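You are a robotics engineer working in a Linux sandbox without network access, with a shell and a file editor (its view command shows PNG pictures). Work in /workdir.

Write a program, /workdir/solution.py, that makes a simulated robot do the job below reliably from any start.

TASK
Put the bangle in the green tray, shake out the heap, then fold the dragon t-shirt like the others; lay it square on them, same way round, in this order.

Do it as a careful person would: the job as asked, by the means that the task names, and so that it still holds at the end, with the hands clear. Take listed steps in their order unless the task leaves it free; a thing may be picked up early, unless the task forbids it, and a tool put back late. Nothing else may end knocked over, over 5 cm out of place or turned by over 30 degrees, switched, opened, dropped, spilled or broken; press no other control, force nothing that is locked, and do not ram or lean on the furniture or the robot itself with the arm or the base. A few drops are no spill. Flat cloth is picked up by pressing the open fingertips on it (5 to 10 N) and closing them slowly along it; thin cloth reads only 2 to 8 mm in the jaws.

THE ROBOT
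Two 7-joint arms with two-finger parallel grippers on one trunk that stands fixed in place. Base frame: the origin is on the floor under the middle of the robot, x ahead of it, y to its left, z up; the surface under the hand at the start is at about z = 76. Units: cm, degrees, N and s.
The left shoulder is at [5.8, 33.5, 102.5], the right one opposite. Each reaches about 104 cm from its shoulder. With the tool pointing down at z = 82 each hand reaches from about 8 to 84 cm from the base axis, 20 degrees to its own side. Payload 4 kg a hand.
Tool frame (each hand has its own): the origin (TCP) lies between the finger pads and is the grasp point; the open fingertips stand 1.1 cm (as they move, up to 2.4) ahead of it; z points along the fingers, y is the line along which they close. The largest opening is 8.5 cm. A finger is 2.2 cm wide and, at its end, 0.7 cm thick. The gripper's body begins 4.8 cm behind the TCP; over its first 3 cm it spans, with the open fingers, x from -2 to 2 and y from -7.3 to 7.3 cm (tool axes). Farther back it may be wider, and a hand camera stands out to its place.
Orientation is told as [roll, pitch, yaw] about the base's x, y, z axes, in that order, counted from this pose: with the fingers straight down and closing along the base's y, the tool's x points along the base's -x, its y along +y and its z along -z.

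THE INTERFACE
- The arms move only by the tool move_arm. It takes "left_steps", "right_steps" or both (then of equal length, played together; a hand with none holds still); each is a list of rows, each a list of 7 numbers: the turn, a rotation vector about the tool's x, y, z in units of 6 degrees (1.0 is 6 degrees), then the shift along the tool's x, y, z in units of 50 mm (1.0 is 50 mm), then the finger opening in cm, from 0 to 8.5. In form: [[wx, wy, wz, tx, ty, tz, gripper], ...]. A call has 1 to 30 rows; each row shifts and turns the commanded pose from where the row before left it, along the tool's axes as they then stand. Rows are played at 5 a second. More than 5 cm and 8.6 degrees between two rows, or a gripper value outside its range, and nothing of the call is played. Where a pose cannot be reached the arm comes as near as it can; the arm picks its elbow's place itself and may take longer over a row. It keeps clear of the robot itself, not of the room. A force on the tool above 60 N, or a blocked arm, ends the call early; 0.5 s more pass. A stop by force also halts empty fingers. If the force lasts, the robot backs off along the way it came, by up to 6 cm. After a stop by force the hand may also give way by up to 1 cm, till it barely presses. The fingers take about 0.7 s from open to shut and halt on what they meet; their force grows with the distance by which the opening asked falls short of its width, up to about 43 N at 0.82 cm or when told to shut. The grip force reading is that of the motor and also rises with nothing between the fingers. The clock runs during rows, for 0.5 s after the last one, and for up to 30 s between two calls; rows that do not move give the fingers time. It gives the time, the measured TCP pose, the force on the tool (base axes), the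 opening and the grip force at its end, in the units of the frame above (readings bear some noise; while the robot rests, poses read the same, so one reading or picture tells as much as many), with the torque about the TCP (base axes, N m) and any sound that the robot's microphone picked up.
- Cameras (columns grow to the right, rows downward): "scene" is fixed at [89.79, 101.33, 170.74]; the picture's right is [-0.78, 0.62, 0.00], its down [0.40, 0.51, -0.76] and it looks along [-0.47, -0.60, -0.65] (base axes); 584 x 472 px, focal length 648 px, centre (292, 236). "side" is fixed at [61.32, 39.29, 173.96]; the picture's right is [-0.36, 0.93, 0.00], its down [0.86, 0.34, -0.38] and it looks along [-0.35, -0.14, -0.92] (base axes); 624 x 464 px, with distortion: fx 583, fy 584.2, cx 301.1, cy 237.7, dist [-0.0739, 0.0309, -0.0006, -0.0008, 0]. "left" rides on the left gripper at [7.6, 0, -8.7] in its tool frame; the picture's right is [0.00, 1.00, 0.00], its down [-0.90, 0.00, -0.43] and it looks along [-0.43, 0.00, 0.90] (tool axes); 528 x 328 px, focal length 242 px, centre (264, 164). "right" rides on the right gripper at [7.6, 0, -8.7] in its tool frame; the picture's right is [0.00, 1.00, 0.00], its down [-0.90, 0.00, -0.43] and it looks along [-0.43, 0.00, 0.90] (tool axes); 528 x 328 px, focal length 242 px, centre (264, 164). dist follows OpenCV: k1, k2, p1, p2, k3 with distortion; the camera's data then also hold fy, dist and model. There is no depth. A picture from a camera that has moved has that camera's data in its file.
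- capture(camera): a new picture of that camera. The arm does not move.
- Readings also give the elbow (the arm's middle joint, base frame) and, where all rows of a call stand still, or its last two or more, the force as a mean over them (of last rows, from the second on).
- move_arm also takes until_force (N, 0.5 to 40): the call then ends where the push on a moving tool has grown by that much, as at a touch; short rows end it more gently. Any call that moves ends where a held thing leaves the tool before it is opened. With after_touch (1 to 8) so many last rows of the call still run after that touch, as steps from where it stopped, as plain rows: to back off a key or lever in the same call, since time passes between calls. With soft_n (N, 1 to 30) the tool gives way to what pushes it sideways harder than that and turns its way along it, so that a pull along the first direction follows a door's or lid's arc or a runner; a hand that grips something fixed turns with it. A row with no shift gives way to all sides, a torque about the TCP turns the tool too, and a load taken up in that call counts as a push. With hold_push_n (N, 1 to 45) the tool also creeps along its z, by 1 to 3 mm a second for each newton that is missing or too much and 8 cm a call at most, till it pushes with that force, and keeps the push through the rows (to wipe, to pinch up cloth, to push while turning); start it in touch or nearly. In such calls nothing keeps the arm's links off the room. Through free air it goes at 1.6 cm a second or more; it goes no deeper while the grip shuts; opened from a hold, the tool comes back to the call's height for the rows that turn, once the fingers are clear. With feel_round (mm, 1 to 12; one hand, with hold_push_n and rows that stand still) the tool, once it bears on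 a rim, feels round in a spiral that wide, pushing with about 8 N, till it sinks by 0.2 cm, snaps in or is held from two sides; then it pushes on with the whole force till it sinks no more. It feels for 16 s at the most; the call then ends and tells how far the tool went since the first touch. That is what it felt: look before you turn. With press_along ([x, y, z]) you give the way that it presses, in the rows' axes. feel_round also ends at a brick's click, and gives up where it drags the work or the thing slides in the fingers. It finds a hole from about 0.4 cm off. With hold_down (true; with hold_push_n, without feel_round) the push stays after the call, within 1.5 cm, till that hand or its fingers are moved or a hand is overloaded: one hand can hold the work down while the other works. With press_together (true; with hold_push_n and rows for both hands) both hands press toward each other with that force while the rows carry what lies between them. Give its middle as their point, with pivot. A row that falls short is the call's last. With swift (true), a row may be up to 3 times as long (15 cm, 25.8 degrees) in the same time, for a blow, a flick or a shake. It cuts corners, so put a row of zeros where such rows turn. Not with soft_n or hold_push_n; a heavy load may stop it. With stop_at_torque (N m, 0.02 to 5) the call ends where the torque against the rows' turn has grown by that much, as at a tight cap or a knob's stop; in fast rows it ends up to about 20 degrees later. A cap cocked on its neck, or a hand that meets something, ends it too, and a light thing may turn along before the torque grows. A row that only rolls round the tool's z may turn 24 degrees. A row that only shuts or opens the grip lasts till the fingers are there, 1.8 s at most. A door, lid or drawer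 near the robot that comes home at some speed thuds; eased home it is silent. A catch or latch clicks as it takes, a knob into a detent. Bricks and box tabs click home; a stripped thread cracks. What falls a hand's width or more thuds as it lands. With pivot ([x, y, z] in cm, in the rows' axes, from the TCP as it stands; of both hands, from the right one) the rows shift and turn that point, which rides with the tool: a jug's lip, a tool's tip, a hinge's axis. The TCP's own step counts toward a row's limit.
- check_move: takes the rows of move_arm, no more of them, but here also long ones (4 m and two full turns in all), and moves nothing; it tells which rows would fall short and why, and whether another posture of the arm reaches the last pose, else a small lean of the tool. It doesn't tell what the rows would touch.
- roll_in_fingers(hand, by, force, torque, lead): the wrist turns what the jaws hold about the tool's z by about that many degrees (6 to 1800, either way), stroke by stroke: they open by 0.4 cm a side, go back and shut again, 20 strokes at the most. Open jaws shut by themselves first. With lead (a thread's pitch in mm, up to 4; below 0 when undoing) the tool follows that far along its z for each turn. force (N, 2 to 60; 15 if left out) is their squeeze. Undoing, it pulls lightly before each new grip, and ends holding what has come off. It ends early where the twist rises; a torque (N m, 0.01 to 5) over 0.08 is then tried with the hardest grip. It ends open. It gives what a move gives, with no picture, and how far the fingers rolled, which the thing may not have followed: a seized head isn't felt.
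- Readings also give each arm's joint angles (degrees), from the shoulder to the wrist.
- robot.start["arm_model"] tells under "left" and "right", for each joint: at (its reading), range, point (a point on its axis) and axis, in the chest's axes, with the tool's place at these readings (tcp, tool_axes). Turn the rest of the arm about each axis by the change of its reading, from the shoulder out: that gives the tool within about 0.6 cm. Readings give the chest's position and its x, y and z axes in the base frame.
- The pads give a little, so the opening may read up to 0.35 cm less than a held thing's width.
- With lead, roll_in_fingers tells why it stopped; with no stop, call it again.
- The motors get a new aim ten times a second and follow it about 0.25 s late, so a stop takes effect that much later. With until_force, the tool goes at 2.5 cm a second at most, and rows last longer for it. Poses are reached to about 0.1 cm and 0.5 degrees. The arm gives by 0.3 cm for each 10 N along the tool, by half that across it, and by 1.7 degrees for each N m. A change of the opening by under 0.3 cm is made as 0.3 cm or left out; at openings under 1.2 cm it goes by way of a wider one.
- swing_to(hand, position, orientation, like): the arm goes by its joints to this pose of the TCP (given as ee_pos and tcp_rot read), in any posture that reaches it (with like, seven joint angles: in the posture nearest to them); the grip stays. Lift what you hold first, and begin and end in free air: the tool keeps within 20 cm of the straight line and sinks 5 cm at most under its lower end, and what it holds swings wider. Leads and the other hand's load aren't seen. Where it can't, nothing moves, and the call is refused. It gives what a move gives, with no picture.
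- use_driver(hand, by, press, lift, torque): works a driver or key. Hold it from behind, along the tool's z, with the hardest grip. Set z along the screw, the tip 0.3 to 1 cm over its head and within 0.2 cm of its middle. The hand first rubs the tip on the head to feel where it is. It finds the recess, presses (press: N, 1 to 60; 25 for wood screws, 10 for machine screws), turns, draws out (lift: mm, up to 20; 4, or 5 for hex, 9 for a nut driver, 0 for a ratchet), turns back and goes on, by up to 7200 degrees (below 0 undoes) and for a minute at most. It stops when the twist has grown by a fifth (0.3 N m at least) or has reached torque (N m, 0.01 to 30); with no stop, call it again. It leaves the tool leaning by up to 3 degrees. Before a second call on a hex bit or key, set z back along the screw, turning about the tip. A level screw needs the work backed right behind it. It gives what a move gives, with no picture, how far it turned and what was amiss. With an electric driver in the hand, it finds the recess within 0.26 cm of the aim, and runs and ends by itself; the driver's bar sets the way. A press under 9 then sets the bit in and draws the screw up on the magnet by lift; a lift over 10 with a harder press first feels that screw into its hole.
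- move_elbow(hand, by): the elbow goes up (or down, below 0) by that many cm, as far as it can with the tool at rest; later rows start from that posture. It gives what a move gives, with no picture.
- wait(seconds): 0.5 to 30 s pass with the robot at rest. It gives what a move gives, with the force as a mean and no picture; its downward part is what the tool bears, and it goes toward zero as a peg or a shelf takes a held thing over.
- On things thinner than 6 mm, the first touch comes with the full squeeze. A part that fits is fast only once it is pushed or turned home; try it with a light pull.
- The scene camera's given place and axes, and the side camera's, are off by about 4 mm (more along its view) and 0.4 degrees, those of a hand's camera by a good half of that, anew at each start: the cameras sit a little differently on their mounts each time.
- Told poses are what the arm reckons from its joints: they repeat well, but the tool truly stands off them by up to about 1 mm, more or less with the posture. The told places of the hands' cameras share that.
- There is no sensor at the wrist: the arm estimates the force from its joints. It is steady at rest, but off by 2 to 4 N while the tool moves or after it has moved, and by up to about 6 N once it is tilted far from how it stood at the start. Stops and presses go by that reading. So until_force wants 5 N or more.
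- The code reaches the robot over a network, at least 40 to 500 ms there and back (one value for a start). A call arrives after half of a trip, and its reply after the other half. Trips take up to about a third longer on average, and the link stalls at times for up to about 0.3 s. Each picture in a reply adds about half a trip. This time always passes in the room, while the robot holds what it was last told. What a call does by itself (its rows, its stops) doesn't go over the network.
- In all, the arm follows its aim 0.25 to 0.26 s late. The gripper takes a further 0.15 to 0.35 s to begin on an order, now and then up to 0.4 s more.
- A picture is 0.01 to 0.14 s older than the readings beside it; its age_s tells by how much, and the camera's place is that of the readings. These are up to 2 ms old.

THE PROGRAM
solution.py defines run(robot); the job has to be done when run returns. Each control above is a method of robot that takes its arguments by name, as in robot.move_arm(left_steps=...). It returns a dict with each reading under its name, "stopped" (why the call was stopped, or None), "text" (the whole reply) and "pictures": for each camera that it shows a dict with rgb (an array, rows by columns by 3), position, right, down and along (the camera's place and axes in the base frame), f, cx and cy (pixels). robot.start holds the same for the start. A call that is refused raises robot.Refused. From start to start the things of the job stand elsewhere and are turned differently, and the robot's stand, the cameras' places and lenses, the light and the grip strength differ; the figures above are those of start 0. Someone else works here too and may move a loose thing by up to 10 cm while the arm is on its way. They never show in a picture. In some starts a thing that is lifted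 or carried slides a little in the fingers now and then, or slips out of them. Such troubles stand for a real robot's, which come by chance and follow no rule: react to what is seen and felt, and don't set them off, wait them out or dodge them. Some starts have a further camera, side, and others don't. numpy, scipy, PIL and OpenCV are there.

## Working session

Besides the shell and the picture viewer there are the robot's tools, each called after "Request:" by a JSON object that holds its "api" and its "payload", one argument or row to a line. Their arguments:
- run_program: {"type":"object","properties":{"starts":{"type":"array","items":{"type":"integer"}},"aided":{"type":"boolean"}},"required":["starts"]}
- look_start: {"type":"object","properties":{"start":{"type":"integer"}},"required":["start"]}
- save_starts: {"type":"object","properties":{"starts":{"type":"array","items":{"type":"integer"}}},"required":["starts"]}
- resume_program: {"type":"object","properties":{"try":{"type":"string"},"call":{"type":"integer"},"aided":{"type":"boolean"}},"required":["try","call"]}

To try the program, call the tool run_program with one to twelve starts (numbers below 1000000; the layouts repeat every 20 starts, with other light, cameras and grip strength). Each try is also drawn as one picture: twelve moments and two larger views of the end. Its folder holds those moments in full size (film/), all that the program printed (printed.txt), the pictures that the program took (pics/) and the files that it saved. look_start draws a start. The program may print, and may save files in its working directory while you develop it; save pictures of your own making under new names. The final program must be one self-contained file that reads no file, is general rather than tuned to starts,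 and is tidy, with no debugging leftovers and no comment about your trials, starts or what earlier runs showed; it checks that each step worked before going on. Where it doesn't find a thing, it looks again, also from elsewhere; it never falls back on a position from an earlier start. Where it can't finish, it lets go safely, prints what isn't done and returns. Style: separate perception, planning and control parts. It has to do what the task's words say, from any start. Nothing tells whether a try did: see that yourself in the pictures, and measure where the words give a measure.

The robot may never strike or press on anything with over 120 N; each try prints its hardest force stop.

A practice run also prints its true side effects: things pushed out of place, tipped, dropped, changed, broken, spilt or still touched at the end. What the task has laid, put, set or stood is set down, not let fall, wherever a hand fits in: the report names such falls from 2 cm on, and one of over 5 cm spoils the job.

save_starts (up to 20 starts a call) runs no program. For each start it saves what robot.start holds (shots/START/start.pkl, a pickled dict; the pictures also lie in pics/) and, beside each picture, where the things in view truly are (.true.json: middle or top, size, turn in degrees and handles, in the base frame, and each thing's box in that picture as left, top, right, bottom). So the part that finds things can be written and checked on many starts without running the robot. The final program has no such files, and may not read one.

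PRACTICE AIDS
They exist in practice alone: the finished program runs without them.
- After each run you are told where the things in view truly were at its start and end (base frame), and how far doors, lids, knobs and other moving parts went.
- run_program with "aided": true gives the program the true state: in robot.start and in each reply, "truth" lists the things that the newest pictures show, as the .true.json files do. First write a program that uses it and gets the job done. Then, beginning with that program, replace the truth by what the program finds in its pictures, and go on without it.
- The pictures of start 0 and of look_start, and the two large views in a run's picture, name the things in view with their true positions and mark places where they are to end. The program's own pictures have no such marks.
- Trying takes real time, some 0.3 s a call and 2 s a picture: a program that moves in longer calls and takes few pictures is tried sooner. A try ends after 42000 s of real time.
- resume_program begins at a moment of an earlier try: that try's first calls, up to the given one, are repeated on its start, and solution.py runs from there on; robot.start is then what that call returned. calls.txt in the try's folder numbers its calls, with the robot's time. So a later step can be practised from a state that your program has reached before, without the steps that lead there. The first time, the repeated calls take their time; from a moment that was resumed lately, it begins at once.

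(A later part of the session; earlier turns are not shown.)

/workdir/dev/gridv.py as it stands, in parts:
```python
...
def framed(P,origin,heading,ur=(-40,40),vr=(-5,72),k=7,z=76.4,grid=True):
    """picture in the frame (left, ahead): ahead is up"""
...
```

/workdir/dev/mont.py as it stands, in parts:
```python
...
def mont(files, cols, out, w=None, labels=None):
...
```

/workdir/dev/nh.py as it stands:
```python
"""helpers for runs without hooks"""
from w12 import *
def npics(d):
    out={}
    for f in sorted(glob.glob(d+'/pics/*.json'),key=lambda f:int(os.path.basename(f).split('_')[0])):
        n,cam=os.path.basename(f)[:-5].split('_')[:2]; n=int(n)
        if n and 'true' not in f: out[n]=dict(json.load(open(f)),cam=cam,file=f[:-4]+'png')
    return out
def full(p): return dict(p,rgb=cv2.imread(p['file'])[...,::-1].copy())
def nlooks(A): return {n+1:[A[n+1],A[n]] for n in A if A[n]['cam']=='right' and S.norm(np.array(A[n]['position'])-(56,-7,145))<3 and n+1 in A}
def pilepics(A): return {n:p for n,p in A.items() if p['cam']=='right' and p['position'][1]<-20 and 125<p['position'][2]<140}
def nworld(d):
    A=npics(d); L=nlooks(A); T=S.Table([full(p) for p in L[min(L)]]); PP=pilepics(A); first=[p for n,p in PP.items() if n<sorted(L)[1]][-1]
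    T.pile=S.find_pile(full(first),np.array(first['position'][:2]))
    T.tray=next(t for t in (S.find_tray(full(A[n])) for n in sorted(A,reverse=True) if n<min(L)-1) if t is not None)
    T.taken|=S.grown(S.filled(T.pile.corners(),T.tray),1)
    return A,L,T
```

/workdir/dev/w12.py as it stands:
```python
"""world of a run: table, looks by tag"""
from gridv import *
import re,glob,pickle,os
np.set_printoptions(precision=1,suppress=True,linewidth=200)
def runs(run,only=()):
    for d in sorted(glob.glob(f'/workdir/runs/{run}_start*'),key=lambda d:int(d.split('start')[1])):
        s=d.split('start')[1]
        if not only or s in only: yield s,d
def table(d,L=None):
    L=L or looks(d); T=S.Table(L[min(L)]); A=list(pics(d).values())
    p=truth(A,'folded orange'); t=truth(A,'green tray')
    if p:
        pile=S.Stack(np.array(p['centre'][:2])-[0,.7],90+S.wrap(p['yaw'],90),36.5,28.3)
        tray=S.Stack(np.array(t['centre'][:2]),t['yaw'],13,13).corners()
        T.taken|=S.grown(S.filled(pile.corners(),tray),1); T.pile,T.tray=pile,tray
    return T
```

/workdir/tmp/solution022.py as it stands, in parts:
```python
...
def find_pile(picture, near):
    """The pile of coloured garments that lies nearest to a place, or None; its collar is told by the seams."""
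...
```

View /workdir/tmp/m.png

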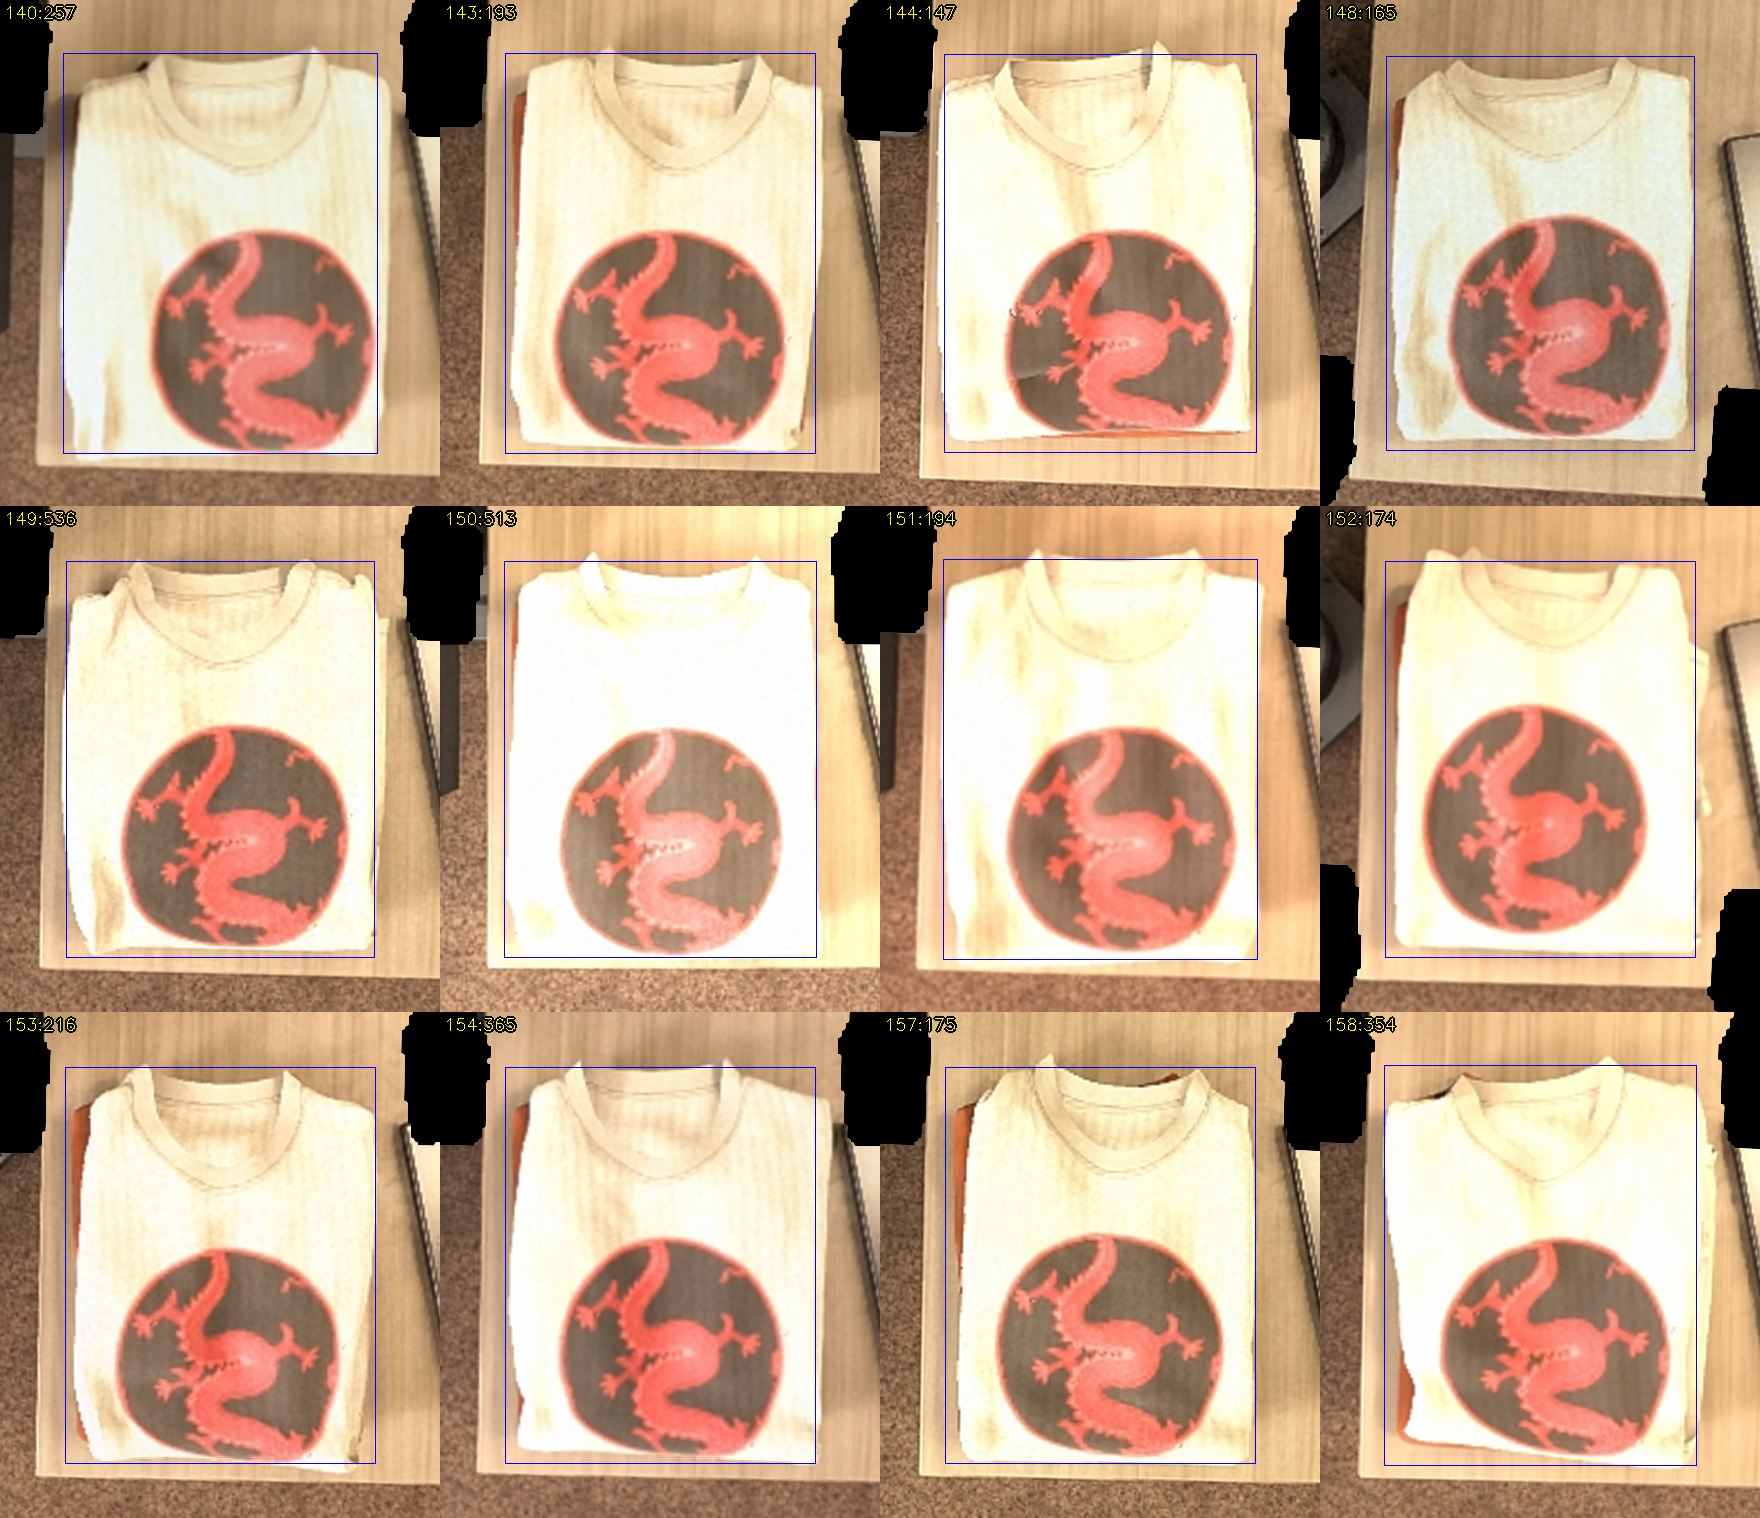

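```bash
cd /workdir/dev; cat > e32.py <<'EOF'
from nh import *
ims=[];lab=[];K=26
for s,n in (('149',536),('152',174),('153',216),('158',354)):
    s,d=next(runs('022',[s])); PP=pilepics(npics(d)); b=full(PP[[k for k in PP if k<n][-1]]); pile=S.find_pile(b,np.array(b['position'][:2]))
    p=full(PP[n]); im,to=framed([p],pile.middle,pile.heading,(-19,-6),(-21,21),K,81.3,False)
    im=np.ascontiguousarray((255*(im/255.)**3).astype(np.uint8))
    for u in range(-18,-6):
        for v in range(-20,21,4): cv2.circle(im,tuple(map(int,to(np.array([u,v],float)))),2,(255,0,0) if u==-14 else (0,140,0),-1)
    ims.append(im); lab.append(s)
mont(ims,4,'/workdir/tmp/m.png',None,lab)
EOF
python3 e32.py
```

```text
(no output)
```

View /workdir/tmp/m.png

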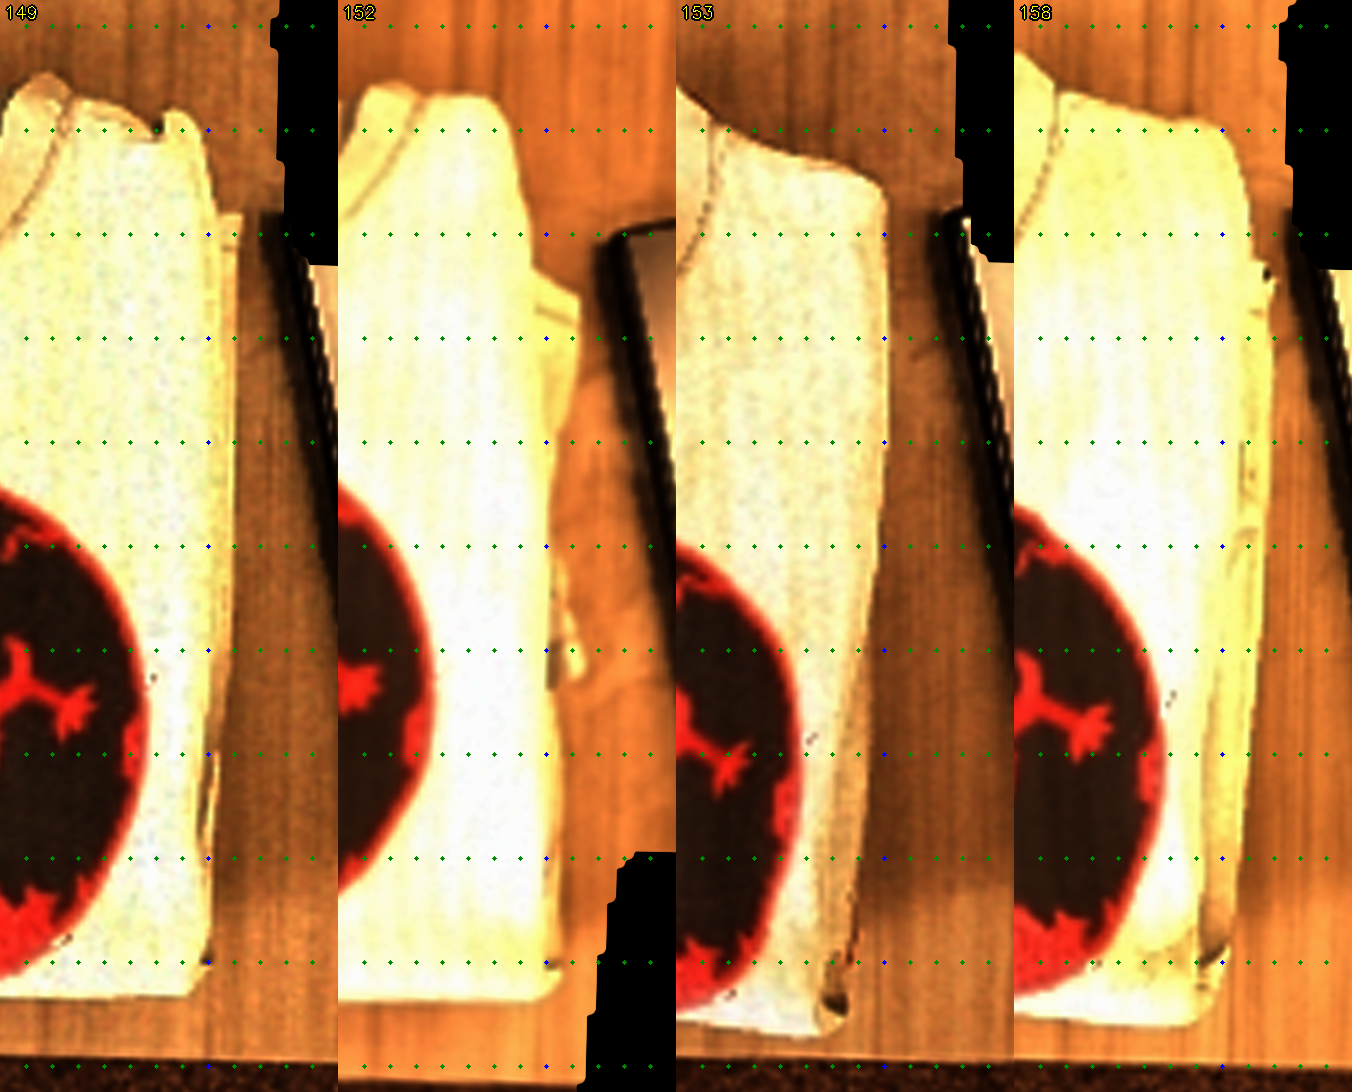

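View /workdir/runs/022_start158/film.png

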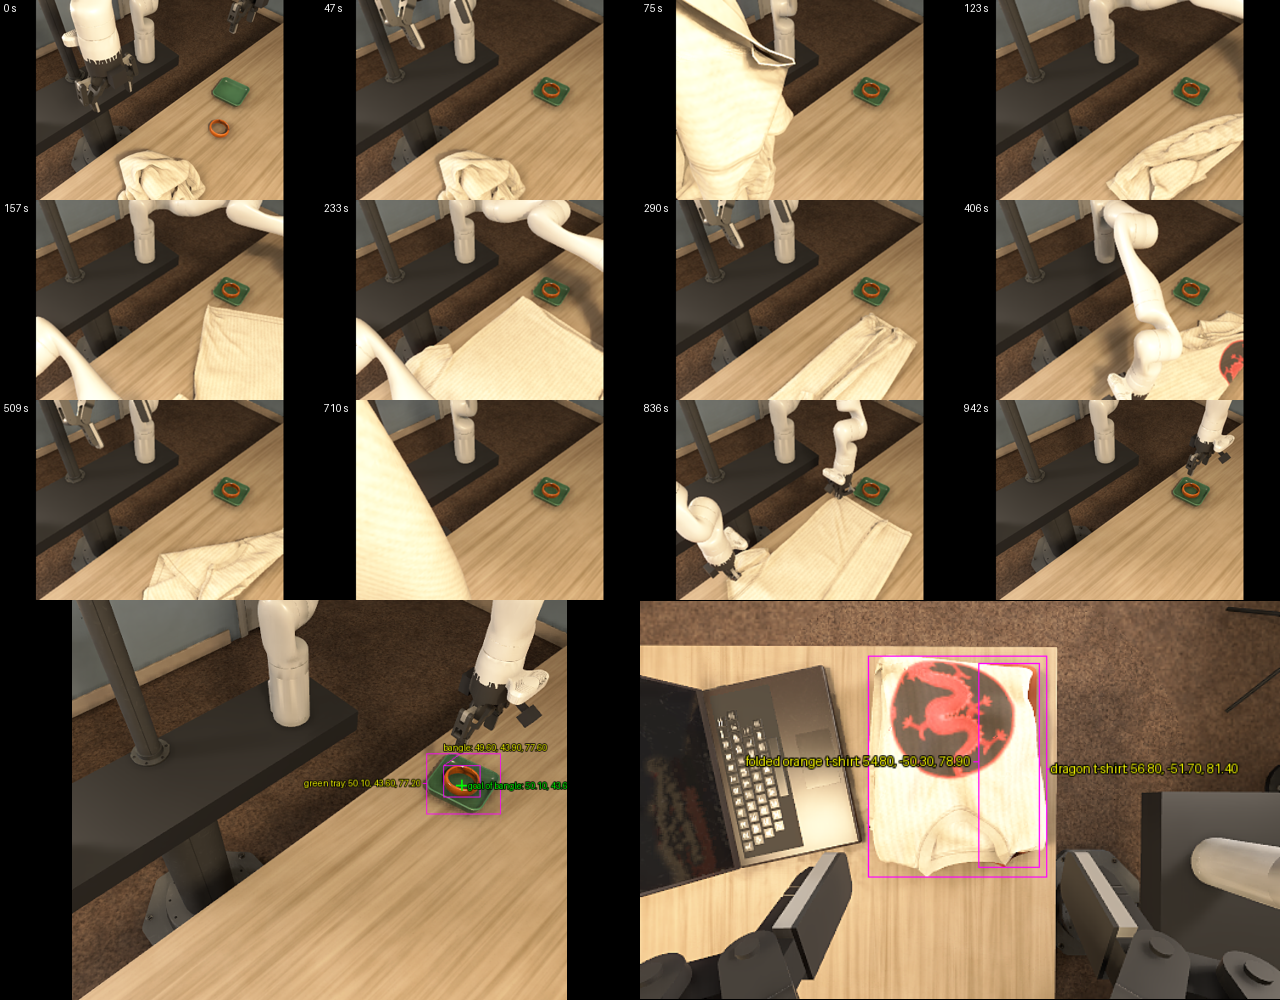

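View /workdir/runs/022_start152/film.png

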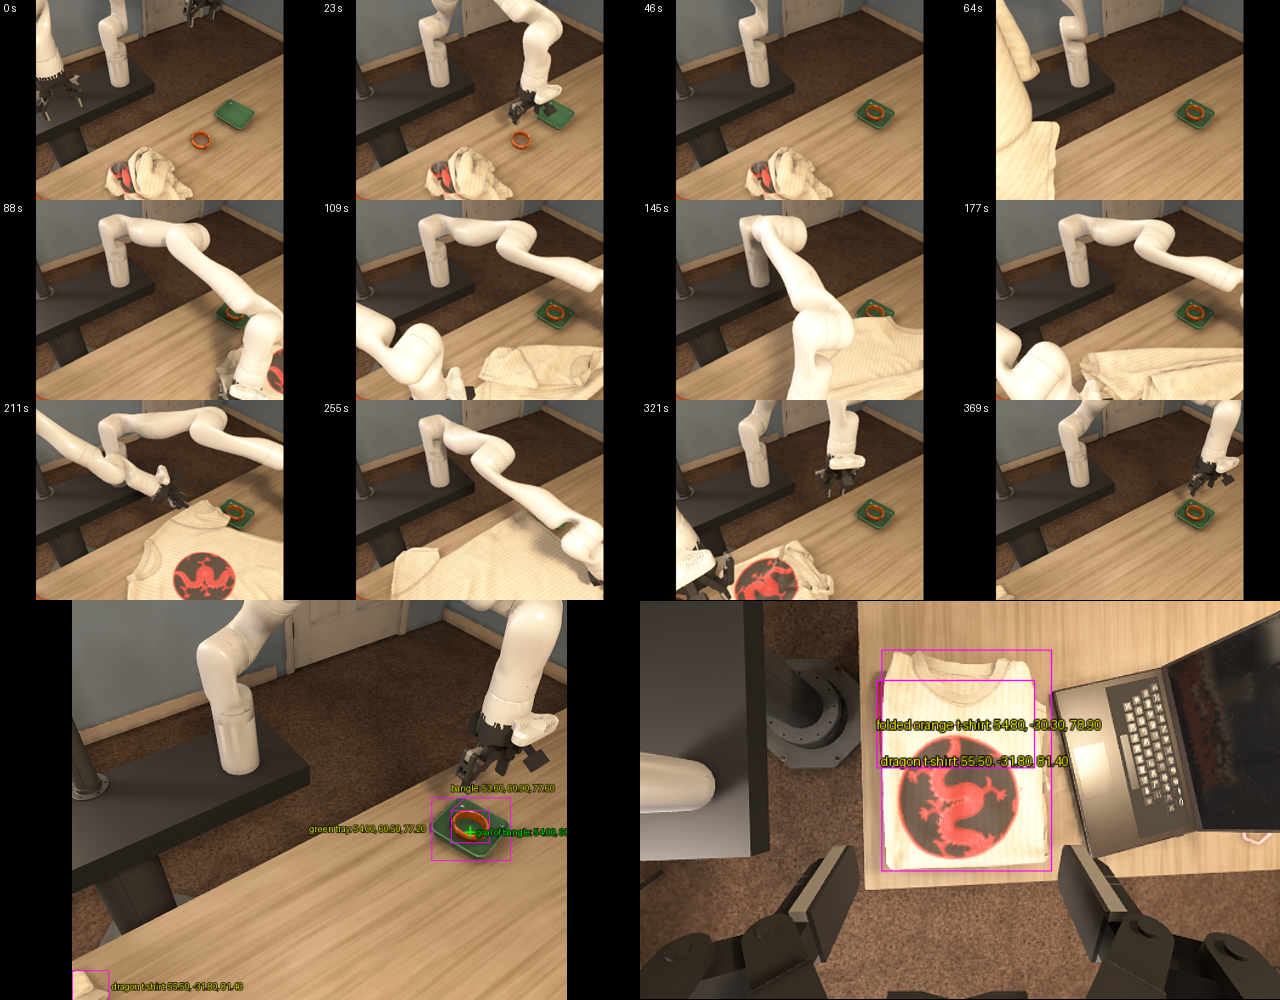

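```bash
cd /workdir/dev; cat > e33.py <<'EOF'
from nh import *
ims=[];lab=[];K=26
for s,n in (('152',174),('158',354)):
    s,d=next(runs('022',[s])); PP=pilepics(npics(d)); b=full(PP[[k for k in PP if k<n][-1]]); pile=S.find_pile(b,np.array(b['position'][:2]))
    p=full(PP[n]); im,to=framed([p],pile.middle,pile.heading,(-19,-8),(-21,21),K,81.3,False)
    blue=cv2.GaussianBlur(im[...,0].astype(np.float32),(0,0),1.5)
    x14=to(np.array([-14.,0]))[0]; out=[]
    for v in range(12,-17,-2):
        y=int(to(np.array([-14.,v]))[1]); row=blue[y-4:y+5].mean(0); wood=np.median(row[int(x14+2.4*K):int(x14+2.8*K)])
        slope=-np.gradient(cv2.GaussianBlur(row[None],(0,0),2)[0]); lo,hi=int(x14-2*K),int(x14+2.3*K)
        edge=lo+slope[lo:hi].argmax(); out.append((v,14+(edge-x14)/K))
    a=np.array(out); fit=S.stats.theilslopes(a[:,1],a[:,0])[:2]
    print(s,'pile half width %.1f'%(pile.width/2),'camera',np.round(p['position']),'outline',a[:,1].round(1),'most beyond the side line %.1f'%(a[:,1]-np.polyval(fit,a[:,0])).max())
    for lo_,hi_ in ((120,255),(190,255)):
        g=cv2.cvtColor((255*((blue-lo_)/(hi_-lo_)).clip(0,1)).astype(np.uint8),cv2.COLOR_GRAY2BGR)
        for u in range(-18,-8):
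            for v in range(-20,21,4): cv2.circle(g,tuple(map(int,to(np.array([u,v],float)))),2,(255,0,0) if u==-14 else (0,160,0),-1)
        ims.append(g); lab.append(s)
mont(ims,4,'/workdir/tmp/m.png',None,lab)
EOF
python3 e33.py; ls ../runs/022_start158/film
```

```text
152 pile half width 14.1 camera [ 50. -36. 131.] outline [13.4 15.9 15.3 15.  14.4 14.1 14.  14.1 14.  14.2 14.5 14.6 14.  16.2 16. ] most beyond the side line 1.7
158 pile half width 14.2 camera [ 55. -45. 131.] outline [15.1 16.  15.9 15.9 15.8 15.8 15.7 15.6 15.4 15.3 15.  14.8 14.7 13.1 13.1] most beyond the side line 0.2
00_0s.png
01_47s.png
02_75s.png
03_123s.png
04_157s.png
05_233s.png
06_290s.png
07_406s.png
08_509s.png
09_710s.png
10_836s.png
11_942s.png
```

View /workdir/tmp/m.png

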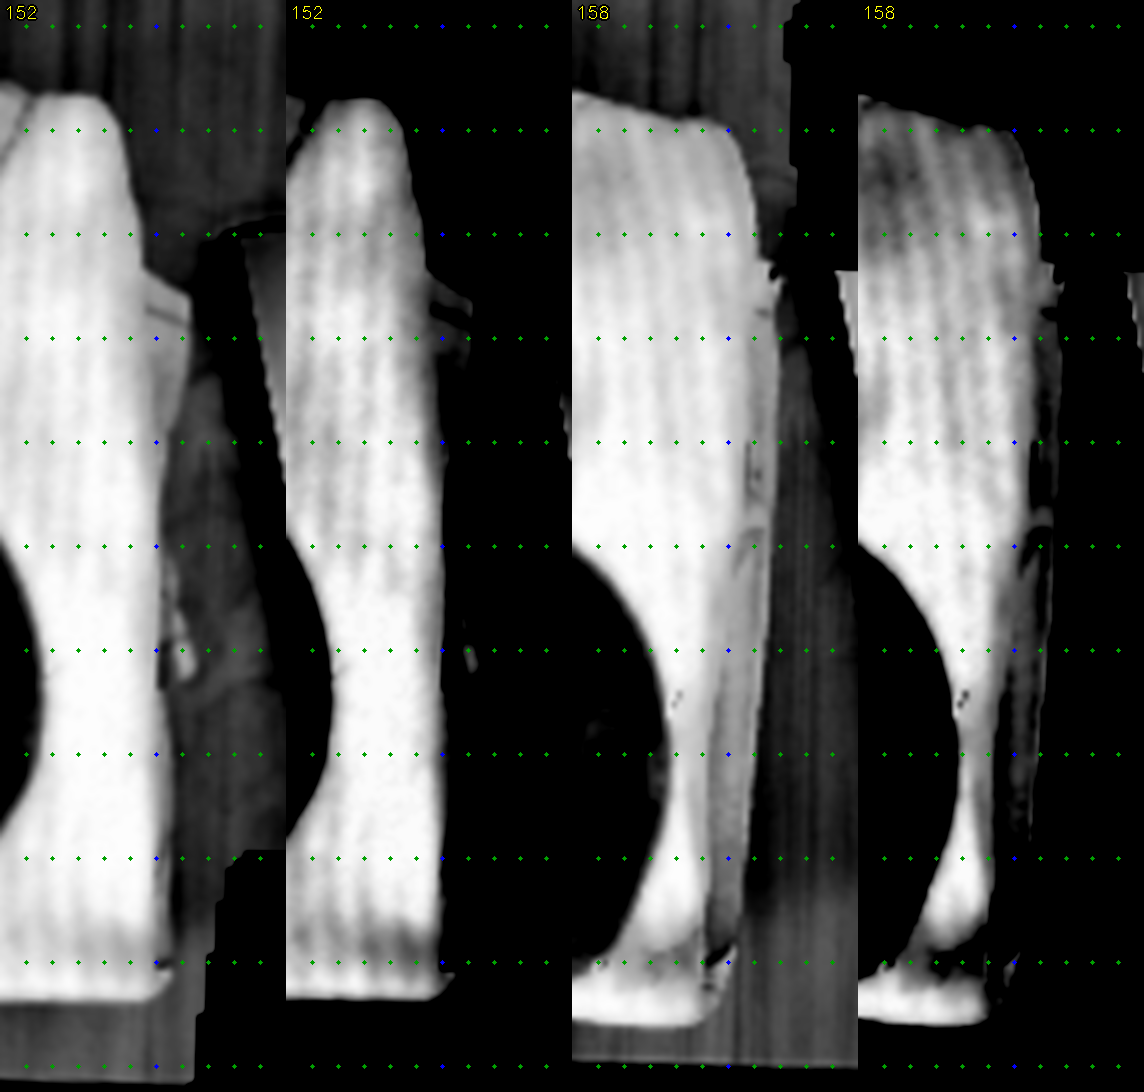

